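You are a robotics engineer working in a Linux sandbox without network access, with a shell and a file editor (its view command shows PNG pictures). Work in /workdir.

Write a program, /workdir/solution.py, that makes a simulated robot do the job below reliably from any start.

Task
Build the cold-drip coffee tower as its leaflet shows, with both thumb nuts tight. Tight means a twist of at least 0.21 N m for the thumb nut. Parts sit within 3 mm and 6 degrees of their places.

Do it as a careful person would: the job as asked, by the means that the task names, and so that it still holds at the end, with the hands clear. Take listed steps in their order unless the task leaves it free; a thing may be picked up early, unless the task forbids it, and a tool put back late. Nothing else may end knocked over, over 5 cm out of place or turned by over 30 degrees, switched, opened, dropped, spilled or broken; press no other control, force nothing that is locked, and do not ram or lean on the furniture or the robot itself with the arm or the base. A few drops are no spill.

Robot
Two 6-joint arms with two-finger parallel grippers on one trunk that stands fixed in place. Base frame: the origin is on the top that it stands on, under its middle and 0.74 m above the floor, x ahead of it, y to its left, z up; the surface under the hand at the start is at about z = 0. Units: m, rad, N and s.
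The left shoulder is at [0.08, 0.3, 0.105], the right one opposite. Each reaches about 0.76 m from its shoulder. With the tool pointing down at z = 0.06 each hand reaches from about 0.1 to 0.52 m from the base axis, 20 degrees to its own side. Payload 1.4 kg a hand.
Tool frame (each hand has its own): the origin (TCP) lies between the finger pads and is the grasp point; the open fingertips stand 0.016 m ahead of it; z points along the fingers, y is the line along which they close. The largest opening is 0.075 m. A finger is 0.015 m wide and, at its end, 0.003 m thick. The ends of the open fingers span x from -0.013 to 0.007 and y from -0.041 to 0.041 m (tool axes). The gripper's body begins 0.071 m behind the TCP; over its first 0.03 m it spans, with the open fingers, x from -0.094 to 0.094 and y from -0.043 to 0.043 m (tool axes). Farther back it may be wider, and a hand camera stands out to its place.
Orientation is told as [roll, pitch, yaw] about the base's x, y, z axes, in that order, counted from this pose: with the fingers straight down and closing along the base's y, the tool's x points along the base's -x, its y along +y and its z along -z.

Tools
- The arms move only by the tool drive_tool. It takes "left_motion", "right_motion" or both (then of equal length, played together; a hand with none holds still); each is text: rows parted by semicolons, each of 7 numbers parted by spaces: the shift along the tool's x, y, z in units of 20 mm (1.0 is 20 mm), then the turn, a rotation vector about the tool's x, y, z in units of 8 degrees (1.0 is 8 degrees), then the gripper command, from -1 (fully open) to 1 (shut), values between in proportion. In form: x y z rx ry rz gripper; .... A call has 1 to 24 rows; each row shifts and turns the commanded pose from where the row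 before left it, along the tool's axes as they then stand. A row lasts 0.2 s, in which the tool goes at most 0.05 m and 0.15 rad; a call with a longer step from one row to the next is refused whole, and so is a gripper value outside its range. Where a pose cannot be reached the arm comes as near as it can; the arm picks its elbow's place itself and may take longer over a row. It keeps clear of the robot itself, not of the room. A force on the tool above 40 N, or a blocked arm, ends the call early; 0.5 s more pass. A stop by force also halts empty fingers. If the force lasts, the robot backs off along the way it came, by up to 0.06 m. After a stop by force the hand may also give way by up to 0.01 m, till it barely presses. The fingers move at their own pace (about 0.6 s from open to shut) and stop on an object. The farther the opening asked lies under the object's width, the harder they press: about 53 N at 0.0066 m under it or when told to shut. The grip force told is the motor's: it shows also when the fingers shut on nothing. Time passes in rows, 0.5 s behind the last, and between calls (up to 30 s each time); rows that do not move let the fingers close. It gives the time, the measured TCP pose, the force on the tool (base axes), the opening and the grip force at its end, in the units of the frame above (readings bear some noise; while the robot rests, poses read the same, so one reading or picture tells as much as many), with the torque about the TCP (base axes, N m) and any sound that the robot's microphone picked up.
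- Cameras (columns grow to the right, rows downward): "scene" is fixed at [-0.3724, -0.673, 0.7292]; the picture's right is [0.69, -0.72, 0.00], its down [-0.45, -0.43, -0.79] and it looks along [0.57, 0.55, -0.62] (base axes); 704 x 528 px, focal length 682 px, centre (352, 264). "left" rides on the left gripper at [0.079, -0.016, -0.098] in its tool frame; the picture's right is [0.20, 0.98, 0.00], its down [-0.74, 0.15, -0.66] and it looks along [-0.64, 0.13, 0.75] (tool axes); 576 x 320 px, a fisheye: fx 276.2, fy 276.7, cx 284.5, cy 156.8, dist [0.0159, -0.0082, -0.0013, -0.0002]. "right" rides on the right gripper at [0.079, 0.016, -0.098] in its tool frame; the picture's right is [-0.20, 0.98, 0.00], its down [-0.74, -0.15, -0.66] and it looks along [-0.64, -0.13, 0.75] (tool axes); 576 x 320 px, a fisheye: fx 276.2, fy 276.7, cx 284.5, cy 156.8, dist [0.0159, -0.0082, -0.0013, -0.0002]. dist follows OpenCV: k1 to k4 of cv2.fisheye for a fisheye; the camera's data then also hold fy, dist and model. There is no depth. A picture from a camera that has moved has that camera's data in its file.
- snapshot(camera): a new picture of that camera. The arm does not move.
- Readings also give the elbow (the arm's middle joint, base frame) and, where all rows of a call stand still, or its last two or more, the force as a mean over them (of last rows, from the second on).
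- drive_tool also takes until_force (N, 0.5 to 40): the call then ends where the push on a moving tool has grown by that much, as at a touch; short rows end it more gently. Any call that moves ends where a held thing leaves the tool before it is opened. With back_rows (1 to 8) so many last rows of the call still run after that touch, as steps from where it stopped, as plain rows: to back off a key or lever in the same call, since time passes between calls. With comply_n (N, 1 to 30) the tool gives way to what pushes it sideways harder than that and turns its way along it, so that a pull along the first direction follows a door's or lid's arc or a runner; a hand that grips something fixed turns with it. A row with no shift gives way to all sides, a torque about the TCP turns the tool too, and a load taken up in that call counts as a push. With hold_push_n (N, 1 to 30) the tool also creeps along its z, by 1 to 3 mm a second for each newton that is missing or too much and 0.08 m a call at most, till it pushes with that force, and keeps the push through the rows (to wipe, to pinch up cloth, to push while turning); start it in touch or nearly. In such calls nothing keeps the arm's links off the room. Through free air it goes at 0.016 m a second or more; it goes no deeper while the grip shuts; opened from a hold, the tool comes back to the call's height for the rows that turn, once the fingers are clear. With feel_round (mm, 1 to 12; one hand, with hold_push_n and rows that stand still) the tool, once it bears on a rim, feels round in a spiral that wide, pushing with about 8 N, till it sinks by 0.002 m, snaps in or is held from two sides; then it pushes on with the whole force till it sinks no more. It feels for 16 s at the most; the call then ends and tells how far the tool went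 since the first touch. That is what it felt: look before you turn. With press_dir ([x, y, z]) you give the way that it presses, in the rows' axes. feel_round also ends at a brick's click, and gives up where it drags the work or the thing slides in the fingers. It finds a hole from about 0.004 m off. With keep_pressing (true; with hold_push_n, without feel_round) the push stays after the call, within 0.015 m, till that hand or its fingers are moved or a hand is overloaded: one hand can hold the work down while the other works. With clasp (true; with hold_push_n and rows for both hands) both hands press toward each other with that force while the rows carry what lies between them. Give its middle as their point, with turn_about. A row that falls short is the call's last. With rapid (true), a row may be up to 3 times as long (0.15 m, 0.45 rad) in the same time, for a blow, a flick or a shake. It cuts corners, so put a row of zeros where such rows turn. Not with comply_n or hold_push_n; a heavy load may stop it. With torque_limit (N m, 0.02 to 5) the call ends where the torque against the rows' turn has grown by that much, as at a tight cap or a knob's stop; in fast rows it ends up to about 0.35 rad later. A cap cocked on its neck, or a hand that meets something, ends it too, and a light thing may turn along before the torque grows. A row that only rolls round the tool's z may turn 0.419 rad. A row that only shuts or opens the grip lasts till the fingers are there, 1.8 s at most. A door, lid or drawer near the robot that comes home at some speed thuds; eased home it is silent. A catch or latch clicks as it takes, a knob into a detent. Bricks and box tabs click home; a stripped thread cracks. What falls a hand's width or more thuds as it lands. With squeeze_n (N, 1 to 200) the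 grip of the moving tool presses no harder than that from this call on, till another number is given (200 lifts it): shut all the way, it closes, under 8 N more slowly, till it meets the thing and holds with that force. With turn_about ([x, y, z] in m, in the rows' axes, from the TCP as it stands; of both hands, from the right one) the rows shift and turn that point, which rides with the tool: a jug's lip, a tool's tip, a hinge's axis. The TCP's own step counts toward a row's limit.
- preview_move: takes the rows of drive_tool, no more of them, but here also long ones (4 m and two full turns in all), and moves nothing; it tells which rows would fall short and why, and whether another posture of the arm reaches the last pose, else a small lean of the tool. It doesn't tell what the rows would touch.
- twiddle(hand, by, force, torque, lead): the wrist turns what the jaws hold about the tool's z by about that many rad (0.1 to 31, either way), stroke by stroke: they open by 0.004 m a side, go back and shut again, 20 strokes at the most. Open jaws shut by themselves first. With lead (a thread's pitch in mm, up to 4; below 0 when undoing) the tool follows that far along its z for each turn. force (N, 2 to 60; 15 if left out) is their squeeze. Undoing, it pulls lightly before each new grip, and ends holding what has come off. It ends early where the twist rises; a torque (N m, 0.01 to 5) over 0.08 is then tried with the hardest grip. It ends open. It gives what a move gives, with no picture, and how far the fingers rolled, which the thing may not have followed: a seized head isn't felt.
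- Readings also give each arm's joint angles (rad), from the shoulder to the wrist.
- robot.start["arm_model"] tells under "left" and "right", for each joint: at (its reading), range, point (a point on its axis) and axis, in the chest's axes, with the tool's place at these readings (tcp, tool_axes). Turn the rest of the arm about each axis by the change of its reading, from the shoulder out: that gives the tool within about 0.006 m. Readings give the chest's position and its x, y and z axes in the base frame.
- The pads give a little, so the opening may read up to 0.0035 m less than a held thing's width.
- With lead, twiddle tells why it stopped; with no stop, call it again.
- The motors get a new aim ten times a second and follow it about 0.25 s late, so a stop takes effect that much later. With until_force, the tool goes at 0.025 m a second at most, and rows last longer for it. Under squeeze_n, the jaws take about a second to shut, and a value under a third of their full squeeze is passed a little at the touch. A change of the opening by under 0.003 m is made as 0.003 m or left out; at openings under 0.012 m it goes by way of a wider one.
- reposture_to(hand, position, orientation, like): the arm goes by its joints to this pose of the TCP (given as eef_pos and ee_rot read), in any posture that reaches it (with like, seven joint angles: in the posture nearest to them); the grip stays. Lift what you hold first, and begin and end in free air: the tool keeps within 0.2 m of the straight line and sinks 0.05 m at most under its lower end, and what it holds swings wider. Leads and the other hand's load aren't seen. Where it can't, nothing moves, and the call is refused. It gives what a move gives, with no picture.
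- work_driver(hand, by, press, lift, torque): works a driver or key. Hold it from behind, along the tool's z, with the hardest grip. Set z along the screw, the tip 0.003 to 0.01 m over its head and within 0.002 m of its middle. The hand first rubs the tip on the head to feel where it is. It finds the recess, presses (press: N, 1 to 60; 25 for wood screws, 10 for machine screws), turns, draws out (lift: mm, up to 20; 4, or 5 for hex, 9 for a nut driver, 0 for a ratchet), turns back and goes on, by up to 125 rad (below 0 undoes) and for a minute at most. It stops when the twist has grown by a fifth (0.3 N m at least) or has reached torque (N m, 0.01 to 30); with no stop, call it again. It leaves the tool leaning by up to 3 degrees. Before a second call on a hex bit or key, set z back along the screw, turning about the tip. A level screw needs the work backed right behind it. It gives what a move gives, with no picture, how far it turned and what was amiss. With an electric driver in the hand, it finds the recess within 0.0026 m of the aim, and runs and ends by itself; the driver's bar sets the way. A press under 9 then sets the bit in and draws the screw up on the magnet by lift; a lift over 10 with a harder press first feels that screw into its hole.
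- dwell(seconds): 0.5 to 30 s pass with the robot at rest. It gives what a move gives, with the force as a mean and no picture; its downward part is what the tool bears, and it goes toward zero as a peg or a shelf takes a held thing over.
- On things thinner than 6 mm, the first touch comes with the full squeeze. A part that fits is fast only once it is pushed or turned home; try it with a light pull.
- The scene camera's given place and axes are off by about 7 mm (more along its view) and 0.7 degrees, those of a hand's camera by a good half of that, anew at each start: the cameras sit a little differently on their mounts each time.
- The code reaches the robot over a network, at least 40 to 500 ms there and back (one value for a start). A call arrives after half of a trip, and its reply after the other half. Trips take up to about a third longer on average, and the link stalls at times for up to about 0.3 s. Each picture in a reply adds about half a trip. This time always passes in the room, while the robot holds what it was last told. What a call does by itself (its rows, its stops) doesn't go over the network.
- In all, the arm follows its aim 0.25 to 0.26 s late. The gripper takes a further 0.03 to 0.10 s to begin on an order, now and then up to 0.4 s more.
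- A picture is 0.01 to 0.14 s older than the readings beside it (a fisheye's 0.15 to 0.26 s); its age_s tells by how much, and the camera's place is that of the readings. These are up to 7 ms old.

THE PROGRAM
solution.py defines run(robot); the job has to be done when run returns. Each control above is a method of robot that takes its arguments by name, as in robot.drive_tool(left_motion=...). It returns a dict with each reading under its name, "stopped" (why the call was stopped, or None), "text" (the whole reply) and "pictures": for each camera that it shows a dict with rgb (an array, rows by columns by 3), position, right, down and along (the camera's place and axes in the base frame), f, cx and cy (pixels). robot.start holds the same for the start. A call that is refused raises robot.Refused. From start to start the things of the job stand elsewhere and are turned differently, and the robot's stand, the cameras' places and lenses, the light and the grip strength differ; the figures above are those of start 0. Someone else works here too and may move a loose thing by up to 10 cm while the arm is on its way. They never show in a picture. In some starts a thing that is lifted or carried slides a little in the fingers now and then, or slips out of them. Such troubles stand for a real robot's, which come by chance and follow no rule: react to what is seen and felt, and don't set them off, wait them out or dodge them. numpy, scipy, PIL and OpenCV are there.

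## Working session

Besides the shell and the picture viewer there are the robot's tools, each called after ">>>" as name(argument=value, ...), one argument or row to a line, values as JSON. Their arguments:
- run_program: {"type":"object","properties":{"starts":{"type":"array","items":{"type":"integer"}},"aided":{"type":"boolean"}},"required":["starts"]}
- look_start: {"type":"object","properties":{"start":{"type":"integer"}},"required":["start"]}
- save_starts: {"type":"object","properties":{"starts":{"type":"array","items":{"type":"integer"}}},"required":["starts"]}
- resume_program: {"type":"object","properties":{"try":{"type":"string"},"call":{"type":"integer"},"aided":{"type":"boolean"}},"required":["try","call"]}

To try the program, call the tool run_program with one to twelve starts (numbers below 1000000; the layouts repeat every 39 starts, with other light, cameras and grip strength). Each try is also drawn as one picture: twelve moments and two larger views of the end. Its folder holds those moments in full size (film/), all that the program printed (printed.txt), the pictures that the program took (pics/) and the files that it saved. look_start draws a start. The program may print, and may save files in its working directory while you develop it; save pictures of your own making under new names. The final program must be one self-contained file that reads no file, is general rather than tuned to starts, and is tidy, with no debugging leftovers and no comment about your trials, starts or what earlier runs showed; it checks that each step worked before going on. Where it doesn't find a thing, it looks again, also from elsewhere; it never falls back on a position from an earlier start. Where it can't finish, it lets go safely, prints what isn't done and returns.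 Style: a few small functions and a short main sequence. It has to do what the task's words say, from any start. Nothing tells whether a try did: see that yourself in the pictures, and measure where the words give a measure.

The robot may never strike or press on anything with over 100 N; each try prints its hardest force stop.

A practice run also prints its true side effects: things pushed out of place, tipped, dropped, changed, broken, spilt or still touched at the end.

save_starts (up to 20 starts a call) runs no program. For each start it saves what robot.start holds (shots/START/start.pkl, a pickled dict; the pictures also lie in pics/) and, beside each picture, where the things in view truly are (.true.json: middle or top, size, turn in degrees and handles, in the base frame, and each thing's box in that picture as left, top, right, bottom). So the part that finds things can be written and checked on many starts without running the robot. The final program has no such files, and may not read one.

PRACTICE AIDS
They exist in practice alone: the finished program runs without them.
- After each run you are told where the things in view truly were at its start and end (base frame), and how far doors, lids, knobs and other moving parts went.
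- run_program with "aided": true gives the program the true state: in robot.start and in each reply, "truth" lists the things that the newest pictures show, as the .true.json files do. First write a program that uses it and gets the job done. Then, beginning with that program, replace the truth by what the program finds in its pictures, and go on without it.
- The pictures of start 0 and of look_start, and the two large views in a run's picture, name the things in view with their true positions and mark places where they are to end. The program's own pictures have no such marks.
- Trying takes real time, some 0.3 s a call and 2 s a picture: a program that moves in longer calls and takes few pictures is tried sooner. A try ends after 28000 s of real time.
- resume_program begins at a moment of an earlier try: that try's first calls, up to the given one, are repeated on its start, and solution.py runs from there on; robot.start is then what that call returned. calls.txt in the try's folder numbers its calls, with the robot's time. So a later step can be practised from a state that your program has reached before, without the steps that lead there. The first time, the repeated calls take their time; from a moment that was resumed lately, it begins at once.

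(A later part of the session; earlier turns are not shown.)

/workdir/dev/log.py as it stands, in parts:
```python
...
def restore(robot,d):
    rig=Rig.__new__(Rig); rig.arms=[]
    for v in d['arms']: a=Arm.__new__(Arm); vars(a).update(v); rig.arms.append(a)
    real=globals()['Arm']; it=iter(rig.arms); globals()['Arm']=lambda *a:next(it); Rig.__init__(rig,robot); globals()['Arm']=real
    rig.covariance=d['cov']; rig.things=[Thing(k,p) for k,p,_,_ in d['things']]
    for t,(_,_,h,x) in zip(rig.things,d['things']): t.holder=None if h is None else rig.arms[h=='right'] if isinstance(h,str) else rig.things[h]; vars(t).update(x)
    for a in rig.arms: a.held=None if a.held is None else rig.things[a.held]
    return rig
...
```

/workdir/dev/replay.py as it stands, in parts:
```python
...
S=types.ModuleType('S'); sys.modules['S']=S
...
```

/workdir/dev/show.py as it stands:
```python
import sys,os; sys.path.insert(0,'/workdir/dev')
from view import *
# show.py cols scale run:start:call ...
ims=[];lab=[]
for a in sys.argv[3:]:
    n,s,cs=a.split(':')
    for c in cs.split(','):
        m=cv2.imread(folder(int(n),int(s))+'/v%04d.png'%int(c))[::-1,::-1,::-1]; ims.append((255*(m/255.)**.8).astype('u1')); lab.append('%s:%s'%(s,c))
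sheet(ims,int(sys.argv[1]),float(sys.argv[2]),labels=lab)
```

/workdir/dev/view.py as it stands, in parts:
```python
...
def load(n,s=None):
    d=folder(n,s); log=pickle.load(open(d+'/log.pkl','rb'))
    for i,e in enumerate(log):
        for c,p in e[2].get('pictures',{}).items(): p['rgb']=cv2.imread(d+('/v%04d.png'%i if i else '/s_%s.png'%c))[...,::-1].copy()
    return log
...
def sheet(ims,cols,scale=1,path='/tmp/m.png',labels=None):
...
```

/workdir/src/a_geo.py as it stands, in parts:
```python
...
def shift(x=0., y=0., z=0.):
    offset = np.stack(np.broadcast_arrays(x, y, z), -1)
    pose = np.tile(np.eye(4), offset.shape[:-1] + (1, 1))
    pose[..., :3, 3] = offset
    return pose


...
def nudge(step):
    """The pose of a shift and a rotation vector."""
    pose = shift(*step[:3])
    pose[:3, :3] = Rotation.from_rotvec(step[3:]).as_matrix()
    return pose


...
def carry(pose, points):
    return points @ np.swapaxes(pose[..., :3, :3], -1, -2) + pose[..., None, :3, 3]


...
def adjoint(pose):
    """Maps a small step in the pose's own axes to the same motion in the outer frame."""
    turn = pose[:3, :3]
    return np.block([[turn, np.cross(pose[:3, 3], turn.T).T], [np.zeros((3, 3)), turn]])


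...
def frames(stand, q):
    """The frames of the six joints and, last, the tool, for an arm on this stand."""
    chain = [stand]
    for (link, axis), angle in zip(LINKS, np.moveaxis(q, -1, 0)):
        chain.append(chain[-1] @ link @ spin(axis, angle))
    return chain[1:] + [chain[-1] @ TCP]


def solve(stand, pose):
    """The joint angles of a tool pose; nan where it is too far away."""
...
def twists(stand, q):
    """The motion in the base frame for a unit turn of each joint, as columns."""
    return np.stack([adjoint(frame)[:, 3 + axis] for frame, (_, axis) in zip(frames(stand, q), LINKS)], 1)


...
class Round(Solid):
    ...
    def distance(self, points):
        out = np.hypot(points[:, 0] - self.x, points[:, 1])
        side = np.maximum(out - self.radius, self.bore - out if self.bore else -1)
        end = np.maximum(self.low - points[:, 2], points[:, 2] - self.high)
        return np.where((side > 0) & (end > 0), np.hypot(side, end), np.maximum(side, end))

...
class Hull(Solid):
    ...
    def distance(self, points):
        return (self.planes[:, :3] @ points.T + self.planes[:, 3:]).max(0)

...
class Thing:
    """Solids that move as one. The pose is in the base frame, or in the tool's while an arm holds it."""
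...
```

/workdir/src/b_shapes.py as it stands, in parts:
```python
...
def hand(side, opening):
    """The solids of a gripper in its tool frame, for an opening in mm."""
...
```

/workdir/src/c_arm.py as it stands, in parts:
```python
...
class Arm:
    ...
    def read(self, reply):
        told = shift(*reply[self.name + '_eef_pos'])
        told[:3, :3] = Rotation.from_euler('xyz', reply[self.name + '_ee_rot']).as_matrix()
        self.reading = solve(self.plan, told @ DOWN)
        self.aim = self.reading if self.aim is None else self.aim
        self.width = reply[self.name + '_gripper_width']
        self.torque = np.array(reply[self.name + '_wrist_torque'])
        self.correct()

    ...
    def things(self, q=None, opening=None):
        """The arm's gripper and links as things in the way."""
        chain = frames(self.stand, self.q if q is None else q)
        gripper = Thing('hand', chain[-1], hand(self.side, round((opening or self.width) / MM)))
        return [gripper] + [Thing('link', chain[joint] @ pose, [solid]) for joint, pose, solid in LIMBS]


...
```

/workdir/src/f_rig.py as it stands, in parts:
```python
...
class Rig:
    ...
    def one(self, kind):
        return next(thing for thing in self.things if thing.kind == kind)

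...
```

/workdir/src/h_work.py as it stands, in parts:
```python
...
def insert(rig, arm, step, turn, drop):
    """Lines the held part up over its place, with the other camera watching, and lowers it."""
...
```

```bash
cd /workdir; cat > /tmp/chk.py <<'E'
import sys; sys.path.insert(0,'/workdir/dev')
from replay import *
d=pickle.load(open('/workdir/runs/012_start35/ck_1.pkl','rb')); log=pickle.load(open('/workdir/runs/012_start35/log.pkl','rb'))
rig=S.restore(types.SimpleNamespace(start=log[0][2]),d); c=rig.one('carafe'); b=rig.one('base')
TT={a:S.frames(a.plan,a.aim)[-1] for a in rig.arms}
for i in (92,93,94,95):
  for a in rig.arms:
    if a.name+'_motion' not in log[i][1]: continue
    for row in log[i][1][a.name+'_motion'].split(';'):
        TT[a]=T=TT[a]@S.nudge(np.array(row.split()[:6],float)*np.repeat([.02,8*S.DEG],3)); q=S.solve(a.plan,T)+a.q-a.reading; P=S.frames(a.stand,q)[-1]
        th=a.things(q,.038 if a.side>0 else .004)
        print(i,a.name,P[:3,3],q.round(2),[[int(1e3*x.distance(S.carry(t.pose,t.points)).min()) for t in th[:1]] for x in (c,b)])
E
python3 /tmp/chk.py; python3 dev/show.py 2 1 12:35:90,91,96,98
```

```text
92 right [ 0.3653 -0.2782  0.0759] [-0.16  0.06  2.    1.   -0.66 -1.38] [[126], [49]]
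92 right [ 0.3663 -0.2909  0.0835] [-0.19  0.05  1.98  1.01 -0.64 -1.34] [[138], [60]]
92 right [ 0.3663 -0.3097  0.0949] [-0.24  0.02  1.96  1.02 -0.61 -1.27] [[157], [79]]
92 right [ 0.3648 -0.3279  0.1064] [-0.28 -0.    1.93  1.04 -0.58 -1.2 ] [[176], [97]]
92 right [ 0.3619 -0.3455  0.1179] [-0.33 -0.03  1.91  1.05 -0.54 -1.13] [[195], [112]]
92 right [ 0.3577 -0.3624  0.1295] [-0.37 -0.05  1.89  1.07 -0.51 -1.07] [[213], [126]]
92 right [ 0.3523 -0.3785  0.141 ] [-0.42 -0.08  1.86  1.08 -0.48 -1.  ] [[231], [142]]
92 right [ 0.3456 -0.3938  0.1525] [-0.46 -0.1   1.84  1.1  -0.45 -0.94] [[247], [157]]
92 right [ 0.338  -0.4082  0.164 ] [-0.5  -0.13  1.82  1.11 -0.42 -0.88] [[263], [172]]
92 right [ 0.3294 -0.4216  0.1754] [-0.54 -0.15  1.79  1.12 -0.39 -0.81] [[277], [186]]
92 right [ 0.32   -0.4341  0.1866] [-0.59 -0.17  1.77  1.14 -0.36 -0.75] [[289], [200]]
92 right [ 0.3098 -0.4456  0.1978] [-0.63 -0.2   1.75  1.15 -0.33 -0.69] [[300], [211]]
92 right [ 0.299  -0.456   0.2088] [-0.67 -0.22  1.72  1.17 -0.3  -0.63] [[310], [216]]
92 right [ 0.2875 -0.4655  0.2197] [-0.71 -0.24  1.7   1.18 -0.27 -0.57] [[320], [225]]
92 right [ 0.2756 -0.4738  0.2305] [-0.75 -0.26  1.68  1.19 -0.24 -0.51] [[330], [234]]
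92 right [ 0.2632 -0.4812  0.241 ] [-0.8  -0.28  1.66  1.21 -0.21 -0.45] [[340], [242]]
92 right [ 0.2506 -0.4875  0.2515] [-0.84 -0.31  1.63  1.22 -0.18 -0.39] [[343], [250]]
92 right [ 0.2376 -0.4927  0.2618] [-0.88 -0.33  1.61  1.23 -0.15 -0.33] [[343], [257]]
92 right [ 0.2245 -0.4969  0.2719] [-0.92 -0.35  1.59  1.25 -0.12 -0.27] [[343], [261]]
92 right [ 0.2112 -0.5001  0.2818] [-0.96 -0.37  1.57  1.26 -0.09 -0.21] [[343], [259]]
92 right [ 0.1978 -0.5022  0.2916] [-1.   -0.39  1.55  1.27 -0.07 -0.15] [[342], [256]]
92 right [ 0.1845 -0.5034  0.3011] [-1.04 -0.41  1.53  1.29 -0.04 -0.09] [[342], [254]]
92 right [ 0.1712 -0.5036  0.3106] [-1.08 -0.44  1.5   1.3  -0.01 -0.03] [[342], [252]]
92 right [ 0.1638 -0.5032  0.3158] [-1.1  -0.45  1.49  1.31  0.01 -0.  ] [[342], [251]]
93 right [ 0.1605 -0.503   0.3181] [-1.11 -0.45  1.49  1.31  0.01  0.01] [[342], [251]]
93 right [ 0.1596 -0.5029  0.3186] [-1.11 -0.45  1.48  1.31  0.02  0.02] [[342], [251]]
93 right [ 0.1596 -0.5029  0.3186] [-1.11 -0.45  1.48  1.31  0.02  0.02] [[342], [251]]
94 left [ 0.2687 -0.1117  0.1431] [-1.39  0.65  1.14  1.29 -0.65  1.58] [[22], [47]]
94 left [ 0.2635 -0.1024  0.1628] [-1.4   0.61  1.13  1.35 -0.65  1.57] [[43], [41]]
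94 left [ 0.2557 -0.0867  0.1914] [-1.41  0.55  1.11  1.44 -0.65  1.56] [[72], [32]]
94 left [ 0.2514 -0.0769  0.2069] [-1.42  0.51  1.1   1.49 -0.65  1.55] [[88], [30]]
94 left [ 0.2495 -0.0724  0.2137] [-1.42  0.5   1.1   1.51 -0.65  1.55] [[95], [31]]
94 left [ 0.249  -0.0712  0.2154] [-1.42  0.49  1.1   1.52 -0.65  1.55] [[97], [31]]
94 left [ 0.2479 -0.0756  0.2055] [-1.42  0.5   1.13  1.47 -0.63  1.52] [[88], [34]]
94 left [ 0.2479 -0.0797  0.2009] [-1.42  0.5   1.14  1.43 -0.63  1.47] [[84], [36]]
94 left [ 0.2476 -0.0858  0.1939] [-1.42  0.5   1.16  1.37 -0.62  1.39] [[77], [41]]
94 left [ 0.2472 -0.0921  0.1868] [-1.42  0.51  1.18  1.3  -0.62  1.32] [[68], [47]]
94 left [ 0.2466 -0.0985  0.1797] [-1.42  0.51  1.19  1.24 -0.61  1.24] [[59], [53]]
94 left [ 0.2457 -0.1051  0.1724] [-1.42  0.51  1.21  1.18 -0.6   1.17] [[51], [60]]
94 left [ 0.2447 -0.1118  0.1652] [-1.42  0.52  1.23  1.12 -0.59  1.09] [[44], [58]]
94 left [ 0.2435 -0.1188  0.1579] [-1.42  0.52  1.25  1.05 -0.59  1.01] [[38], [52]]
94 left [ 0.2421 -0.126   0.1506] [-1.42  0.53  1.26  0.99 -0.58  0.94] [[32], [47]]
94 left [ 0.2405 -0.1334  0.1432] [-1.42  0.53  1.28  0.93 -0.57  0.86] [[28], [43]]
94 left [ 0.2387 -0.1411  0.1361] [-1.42  0.54  1.3   0.87 -0.57  0.78] [[29], [39]]
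94 left [ 0.2368 -0.149   0.1294] [-1.43  0.54  1.32  0.8  -0.56  0.71] [[34], [36]]
94 left [ 0.2348 -0.1571  0.1231] [-1.43  0.54  1.34  0.74 -0.55  0.63] [[35], [34]]
94 left [ 0.2325 -0.1655  0.117 ] [-1.43  0.55  1.35  0.68 -0.54  0.55] [[38], [33]]
94 left [ 0.2302 -0.1741  0.1114] [-1.43  0.55  1.37  0.61 -0.54  0.48] [[43], [33]]
94 left [ 0.2277 -0.1829  0.1075] [-1.43  0.55  1.39  0.55 -0.53  0.4 ] [[49], [34]]
94 left [ 0.225  -0.1919  0.1046] [-1.43  0.55  1.41  0.49 -0.52  0.32] [[55], [36]]
94 left [ 0.2222 -0.201   0.1023] [-1.43  0.55  1.43  0.42 -0.51  0.24] [[61], [40]]
95 left [ 0.2193 -0.2102  0.1007] [-1.43  0.55  1.45  0.36 -0.51  0.17] [[67], [45]]
95 left [ 0.2164 -0.2195  0.0998] [-1.43  0.55  1.46  0.3  -0.5   0.09] [[71], [52]]
95 left [ 0.2133 -0.2287  0.0996] [-1.43  0.55  1.48  0.23 -0.49  0.01] [[75], [55]]
95 left [ 0.2102 -0.2378  0.1002] [-1.43  0.55  1.5   0.17 -0.48 -0.07] [[79], [55]]
95 left [ 0.207  -0.2468  0.1016] [-1.43  0.56  1.52  0.1  -0.48 -0.15] [[83], [59]]
95 left [ 0.2037 -0.2556  0.1038] [-1.43  0.56  1.54  0.04 -0.47 -0.23] [[88], [64]]
95 left [ 0.2018 -0.2604  0.1054] [-1.43  0.56  1.55  0.   -0.47 -0.27] [[92], [65]]
95 left [ 0.201  -0.2625  0.1062] [-1.43  0.56  1.55 -0.01 -0.46 -0.29] [[93], [67]]
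95 left [ 0.2008 -0.263   0.1064] [-1.43  0.56  1.55 -0.02 -0.46 -0.3 ] [[94], [67]]
95 left [ 0.2008 -0.263   0.1064] [-1.43  0.56  1.55 -0.02 -0.46 -0.3 ] [[94], [67]]
```

View /tmp/m.png

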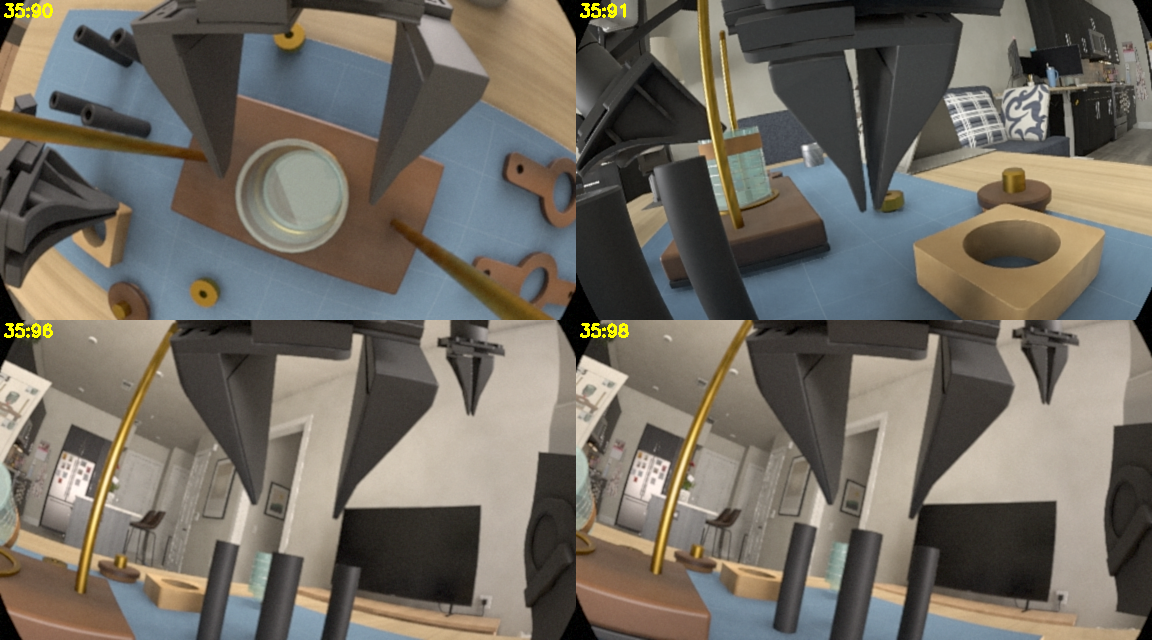

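```bash
cd /workdir; ls runs/012_start35/film runs/012_start35/pics | head -30; sed -n 88,97p runs/012_start35/calls.txt | cut -c1-150; sed -i 's/for t in th\[:1\]\] for x in (c,b)/for t in th] for x in (c,)/; s/for i in (92,93,94,95)/for i in (94,)/' /tmp/chk.py; python3 /tmp/chk.py | cut -c60-
```

```text
runs/012_start35/film:
00_0s.png
01_29s.png
02_62s.png
03_104s.png
04_133s.png
05_173s.png
06_233s.png
07_295s.png
08_375s.png
09_471s.png
10_616s.png
11_721s.png

runs/012_start35/pics:
000_left.json
000_left.png
000_right.json
000_right.png
000_scene.json
000_scene.png
004_left.json
004_left.png
005_right.json
005_right.png
007_left.json
007_left.png
008_right.json
008_right.png
011_left.json
88 161.2 s drive_tool
89 163.2 s drive_tool
90 163.4 s snapshot
91 163.8 s snapshot
92 172.7 s drive_tool
93 174.1 s drive_tool
94 179.9 s drive_tool
95 182.7 s drive_tool
96 183.0 s snapshot
97 185.3 s drive_tool
-0.65  1.58] [[22, 309, 305, 211, 156, 160]]
-0.65  1.57] [[43, 318, 317, 231, 172, 178]]
-0.65  1.56] [[72, 331, 335, 260, 196, 204]]
-0.65  1.55] [[88, 337, 344, 276, 211, 219]]
-0.65  1.55] [[95, 340, 348, 284, 217, 225]]
-0.65  1.55] [[97, 341, 349, 285, 219, 227]]
-0.63  1.52] [[88, 340, 349, 278, 213, 221]]
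-0.63  1.47] [[84, 340, 348, 274, 211, 218]]
-0.62  1.39] [[77, 339, 347, 269, 208, 214]]
-0.62  1.32] [[68, 339, 345, 263, 205, 209]]
-0.61  1.24] [[59, 338, 344, 258, 202, 204]]
-0.6   1.17] [[51, 337, 342, 252, 200, 198]]
-0.59  1.09] [[44, 337, 340, 246, 198, 193]]
-0.59  1.01] [[38, 336, 338, 241, 196, 188]]
-0.58  0.94] [[32, 335, 336, 235, 195, 183]]
-0.57  0.86] [[28, 334, 333, 230, 193, 178]]
-0.57  0.78] [[29, 334, 331, 224, 192, 174]]
-0.56  0.71] [[34, 333, 328, 219, 191, 170]]
-0.55  0.63] [[35, 332, 326, 214, 190, 166]]
-0.54  0.55] [[38, 332, 323, 209, 189, 163]]
-0.54  0.48] [[43, 331, 320, 204, 188, 159]]
-0.53  0.4 ] [[49, 331, 318, 200, 188, 157]]
-0.52  0.32] [[55, 331, 316, 196, 188, 156]]
-0.51  0.24] [[61, 331, 314, 192, 187, 154]]
```

```bash
cd /workdir; python3 - <<'E'
import sys; sys.path.insert(0,'dev')
from view import *
ims=[cv2.imread('runs/012_start35/film/%s.png'%n)[...,::-1] for n in ('05_173s','06_233s')]; print(ims[0].shape); sheet(ims,2,1)
E
```

```text
(400, 640, 3)
```

View /tmp/m.png

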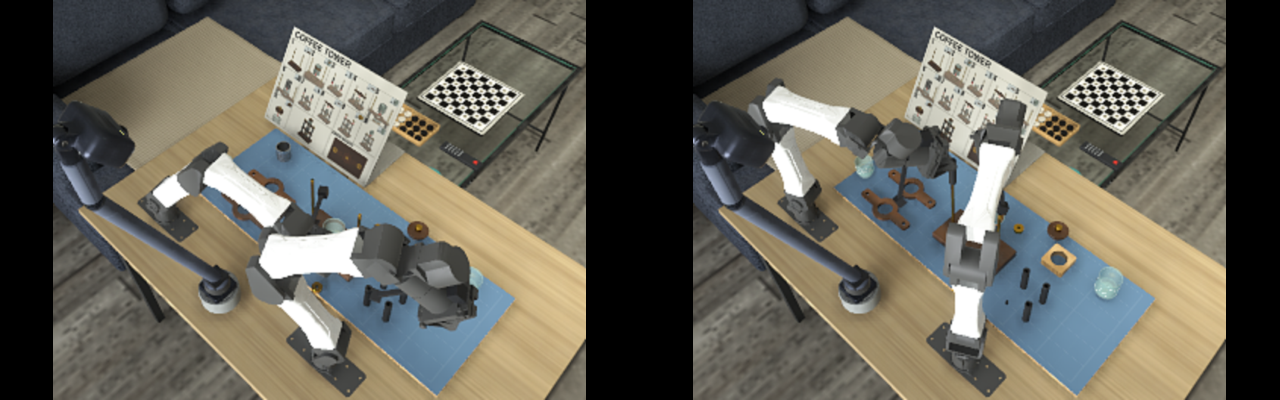

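```bash
cd /workdir; cat > /tmp/chk.py <<'E'
import sys; sys.path.insert(0,'/workdir/dev')
from replay import *
d=pickle.load(open('/workdir/runs/012_start35/ck_1.pkl','rb')); log=pickle.load(open('/workdir/runs/012_start35/log.pkl','rb'))
rig=S.restore(types.SimpleNamespace(start=log[0][2]),d); c=rig.one('carafe'); a=rig.arms[0]
print([(o,round(1e3*c.distance(S.carry(a.pose,S.Thing('h',a.pose,S.hand(1,o)).points)).min(),1)) for o in (75,65,58,55,50,38)])
for a in rig.arms: a.aim=None; a.read(log[0][2])
T={a:S.frames(a.plan,a.aim)[-1] for a in rig.arms}
X=[];Y=[];Z=[]
for name,k,r,_ in log[1:]:
    if name!='drive_tool': continue
    for a in rig.arms:
        if a.name+'_motion' in k:
            for row in k[a.name+'_motion'].split(';'): T[a]=T[a]@S.nudge(np.array(row.split()[:6],float)*np.repeat([.02,8*S.DEG],3))
            a.aim=S.solve(a.plan,T[a]); a.read(r); p=S.frames(a.plan,a.reading)[-1][:3,3]; F=np.array(r[a.name+'_force']); M=np.array(r[a.name+'_wrist_torque'])
            X.append(a.aim-a.reading); Y.append(-S.twists(a.plan,a.reading).T@np.r_[F,M+np.cross(p,F)]); Z.append(a.side)
X=np.array(X);Y=np.array(Y)
for j in range(6):
    p=np.polyfit(X[:,j],Y[:,j],1); print(j,p,np.std(Y[:,j]-np.polyval(p,X[:,j])),np.std(Y[:,j]))
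print(np.c_[X*1e3,Y][100:125].round(2))
E
python3 /tmp/chk.py
```

```text
[(75, np.float64(7.1)), (65, np.float64(2.2)), (58, np.float64(-0.9)), (55, np.float64(-0.8)), (50, np.float64(-0.8)), (38, np.float64(-0.9))]
0 [23.9081  0.0895] 0.4850957205089967 0.5170578680417004
1 [0.8836 0.1945] 0.7485429493462925 0.7487674168764837
2 [67.8562  0.3223] 0.7712632973236866 1.3460657712345436
3 [-33.0967   0.1505] 0.8683768876964045 0.9902807318390606
4 [ 2.774  -0.0317] 0.2202991064300362 0.2255398901839447
5 [3.0225 0.0017] 0.13241602370046263 0.13863281674896785
[[  4.84  29.48 -26.67 -16.2    9.68  -1.27   0.27  -0.5   -1.94  -1.37   0.03  -0.04]
 [  5.01  29.73 -23.5  -19.07  15.41  -1.67  -0.04  -0.87  -2.3   -1.53   0.11  -0.07]
 [  4.65  29.95 -24.69  -8.01  11.05  -1.65  -0.35   0.73  -0.74  -0.71   0.2   -0.05]
 [  4.33  29.46 -21.    21.05 -12.57  -1.92   0.06  -0.24  -1.22  -0.82  -0.02  -0.  ]
 [  4.4   29.28 -21.38  31.64  13.79  -3.26   0.4    1.1    0.3    0.05  -0.05  -0.01]
 [  4.75  23.7  -16.9   10.4   13.57  -6.07   0.45  -0.38  -2.18  -1.51   0.02  -0.05]
 [  3.23 -34.2  -17.6  -18.31  12.37  -5.1    0.34  -1.35  -1.01  -0.5   -0.05  -0.03]
 [  3.69 -36.74 -17.88 -19.51  17.09  -6.37  -0.15  -1.56  -1.    -0.46   0.08  -0.02]
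 [  3.35 -35.5  -19.1  -15.2   15.06  -6.69   0.44  -0.53  -0.28  -0.14  -0.11   0.02]
 [  4.76 -40.55 -18.58   9.38  11.19   1.91   0.76  -1.6   -0.91  -0.28  -0.22   0.02]
 [  7.62  17.2   18.55 -25.24  11.69  15.7    0.7    1.5    1.27   0.61  -0.19   0.08]
 [  7.93  -9.34   9.63  26.46  11.78  11.76   0.43   0.21   1.03   0.81  -0.42   0.18]
 [  3.74 -28.26  15.48 -28.08   3.48  14.43   0.36   1.1    2.61   2.1   -0.13   0.1 ]
 [  4.22 -23.14  -0.86 -11.5   12.56  13.88   0.12   1.02   2.47   1.98   0.     0.09]
 [  4.22 -27.67   3.07 -12.93  13.05  13.93  -0.03   0.96   2.16   1.7    0.02   0.08]
 [  3.61 -31.38   7.87 -12.79  13.67  13.31   0.4    0.46   1.6    1.39  -0.08   0.13]
 [  3.   -29.4   11.7  -12.73  13.84  12.9    0.15   1.17   2.36   1.81  -0.04   0.05]
 [  3.57 -26.98  10.85 -12.4   14.31  11.31  -0.04   0.1    1.35   1.3    0.05   0.04]
 [  3.68 -28.98  18.99 -20.49  14.04  11.7    0.56   0.32   2.02   1.84  -0.17   0.12]
 [  4.   -28.62  22.92 -25.44  14.06  11.75   0.5    0.3    1.72   1.55  -0.15   0.15]
 [  3.81 -27.41  23.77 -29.2   12.47  11.05   0.85   0.2    1.37   1.24  -0.26   0.16]
 [  4.89 -29.36  24.15 -27.28  14.27  12.09   0.58   1.     2.07   1.58  -0.16   0.14]
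 [  6.87 -29.61  14.4  -20.37  11.64  11.64   0.52   0.37   1.79   1.58  -0.15   0.1 ]
 [  5.33 -34.41  13.93 -21.14   8.81  11.28  -0.12  -0.2    0.97   1.05   0.06   0.05]
 [  4.16 -24.94  11.45 -20.97   7.87 -13.21   0.34   0.91   2.23   1.76  -0.07   0.02]]
```

```bash
cd /workdir; cat > /tmp/chk.py <<'E'
import sys; sys.path.insert(0,'/workdir/dev')
from replay import *
from scipy.optimize import least_squares
log=pickle.load(open('/workdir/runs/012_start35/log.pkl','rb')); d=pickle.load(open('/workdir/runs/012_start35/ck_1.pkl','rb'))
rig=S.restore(types.SimpleNamespace(start=log[0][2]),d)
for a in rig.arms: a.aim=None; a.read(log[0][2])
T={a:S.frames(a.plan,a.aim)[-1] for a in rig.arms}
X=[];W=[];J=[]
for name,k,r,_ in log[1:]:
    if name!='drive_tool': continue
    for a in rig.arms:
        if a.name+'_motion' in k:
            for row in k[a.name+'_motion'].split(';'): T[a]=T[a]@S.nudge(np.array(row.split()[:6],float)*np.repeat([.02,8*S.DEG],3))
            a.aim=S.solve(a.plan,T[a]); a.read(r); p=S.frames(a.plan,a.reading)[-1][:3,3]
            if abs(a.aim-a.reading).max()<.06:
                X.append(a.aim-a.reading); W.append(np.r_[r[a.name+'_force'],r[a.name+'_wrist_torque']]); J.append(S.adjoint(S.shift(*-p))@S.twists(a.plan,a.reading))
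X,W,J=map(np.array,(X,W,J)); print(len(X),W.std(0))
# general: w = -(J D J^T + L)^-1 J D kp lead
def model(p):
    kp=p[:6]; D=np.exp(np.r_[0,p[6:11]]); L=np.diag(np.exp(np.repeat(p[11:13],3)))
    return -np.linalg.solve((J*D)@J.transpose(0,2,1)+L,((J*D)@(kp*X)[...,None]))[...,0]
for l0 in (-8,-4,-1):
    r=least_squares(lambda p:((model(p)-W)/W.std(0)).ravel(),np.r_[80,80,80,10,10,10,np.zeros(5),l0,l0],loss='soft_l1',f_scale=.2); print(r.x.round(2),(model(r.x)-W).std(0))
def model2(p):
    tau=p[:6]*X; Jv=J[:,:3]; F=-np.linalg.solve(Jv@Jv.transpose(0,2,1)+np.exp(p[6])*np.eye(3),Jv@tau[...,None])[...,0]; return F
r=least_squares(lambda p:(model2(p)-W[:,:3]).ravel(),np.r_[80,80,80,10,10,10,-8],loss='soft_l1',f_scale=.3); print(r.x.round(2),(model2(r.x)-W[:,:3]).std(0))
def model3(p): return -np.linalg.solve(J.transpose(0,2,1),(p[:6]*X)[...,None])[...,0]
r=least_squares(lambda p:(model3(p)-W)[:,3:].ravel(),np.r_[80,80,80,10,10,10.],loss='soft_l1',f_scale=.03); print(r.x.round(2),(model3(r.x)-W).std(0))
E
python3 /tmp/chk.py
```

```text
281 [2.0871 3.7843 3.0709 0.0696 0.0603 0.0595]
[ 56.4   57.26  69.05  -0.46  -3.07   8.86 -22.42 -66.24 -24.7  -37.7   17.74 105.42  17.99] [2.0871 3.7843 3.0709 0.0663 0.0586 0.0427]
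[ 92.73  60.21  72.24  -8.19  25.95  -0.64 -27.38  22.54 -12.11  -0.45 -37.6   -2.31 100.03] [1.879  3.2709 1.8219 0.0696 0.0603 0.0595]
[113.32  44.29  68.6   68.36 112.04 134.3    2.21  17.08   1.7    0.51   0.47  -0.99   3.95] [1.3451 1.958  1.7119 0.0342 0.0353 0.033 ]
[ 51.29  39.92 128.99 -10.54 -10.47  19.32  -3.56] [1.5429 2.1283 2.0684]
[-1.92 -0.14  0.01  1.69  2.62  2.17] [2.0821 3.7667 3.0108 0.0453 0.0415 0.0358]
```

```bash
cd /workdir; cat >> /tmp/chk.py <<'E'
print('---')
r=least_squares(lambda p:(model3(p)-W)[:,:3].ravel(),np.r_[80,80,80,10,10,10.],loss='soft_l1',f_scale=.3); print(r.x.round(2),(model3(r.x)-W).std(0))
for nm,XX in (('sign',np.tanh(X/.004)),('sign.01',np.tanh(X/.01))):
  def m(p):
    s=np.exp(p[7]); Js=J*np.repeat([1,s],3)[:,None]; w=-np.linalg.solve(Js@Js.transpose(0,2,1)+np.exp(p[6])*np.eye(6),Js@(p[:6]*XX)[...,None])[...,0]; return w*np.repeat([1,s],3)
  for l in(-12,-6,-3):
    r=least_squares(lambda p:((m(p)-W)/W.std(0)).ravel(),np.r_[.5,1,1,.1,.1,.1,l,0],loss='soft_l1',f_scale=.2); print(nm,r.x.round(2),(m(r.x)-W).std(0))
# rotation part on the wrist joints alone
for j in (3,4,5):
    t=-(J[:,3:,j]*W[:,3:]).sum(1); print(j,np.corrcoef(t,X[:,j])[0,1],np.polyfit(X[:,j],t,1))
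for j in range(6):
    t=-(J[:,:3,j]*W[:,:3]).sum(1); print('F',j,np.corrcoef(t,X[:,j])[0,1],np.polyfit(X[:,j],t,1))
E
python3 /tmp/chk.py | sed -n '/---/,$p'
```

```text
---
[20.23 27.61 23.21  2.22  1.31  2.16] [1.0641 1.506  1.6032 0.9076 0.5624 0.428 ]
sign [ 0.28  0.62  2.63  0.72  0.6   0.5  -3.09 -2.54] [1.7273 2.9099 2.001  0.038  0.0377 0.0328]
sign [ 0.28  0.62  2.63  0.72  0.6   0.5  -3.09 -2.54] [1.7275 2.9103 2.0009 0.038  0.0376 0.0328]
sign [ 0.28  0.62  2.63  0.72  0.6   0.5  -3.09 -2.54] [1.7275 2.9103 2.0009 0.038  0.0376 0.0328]
sign.01 [ 0.45  0.8   2.96  0.78  0.69  0.59 -3.11 -2.55] [1.6763 2.7908 2.0497 0.0372 0.0372 0.0331]
sign.01 [ 0.45  0.8   2.96  0.78  0.69  0.59 -3.11 -2.55] [1.6763 2.7907 2.0497 0.0372 0.0372 0.0331]
sign.01 [ 0.45  0.8   2.96  0.78  0.69  0.59 -3.11 -2.55] [1.6764 2.791  2.0497 0.0372 0.0372 0.0331]
3 0.7912489385409675 [3.706  0.0004]
4 0.8808925431364009 [3.3714 0.0006]
5 0.7915731494071868 [ 3.5595 -0.0024]
F 0 0.37705511904207883 [26.8981  0.1038]
F 1 0.010041618268255097 [0.3795 0.2215]
F 2 0.8206709582221454 [69.7636  0.3457]
F 3 -0.5185012460080746 [-36.8027   0.1501]
F 4 -0.04604643593769158 [-0.5974 -0.0323]
F 5 -0.055656968476853697 [-0.537   0.0041]
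```

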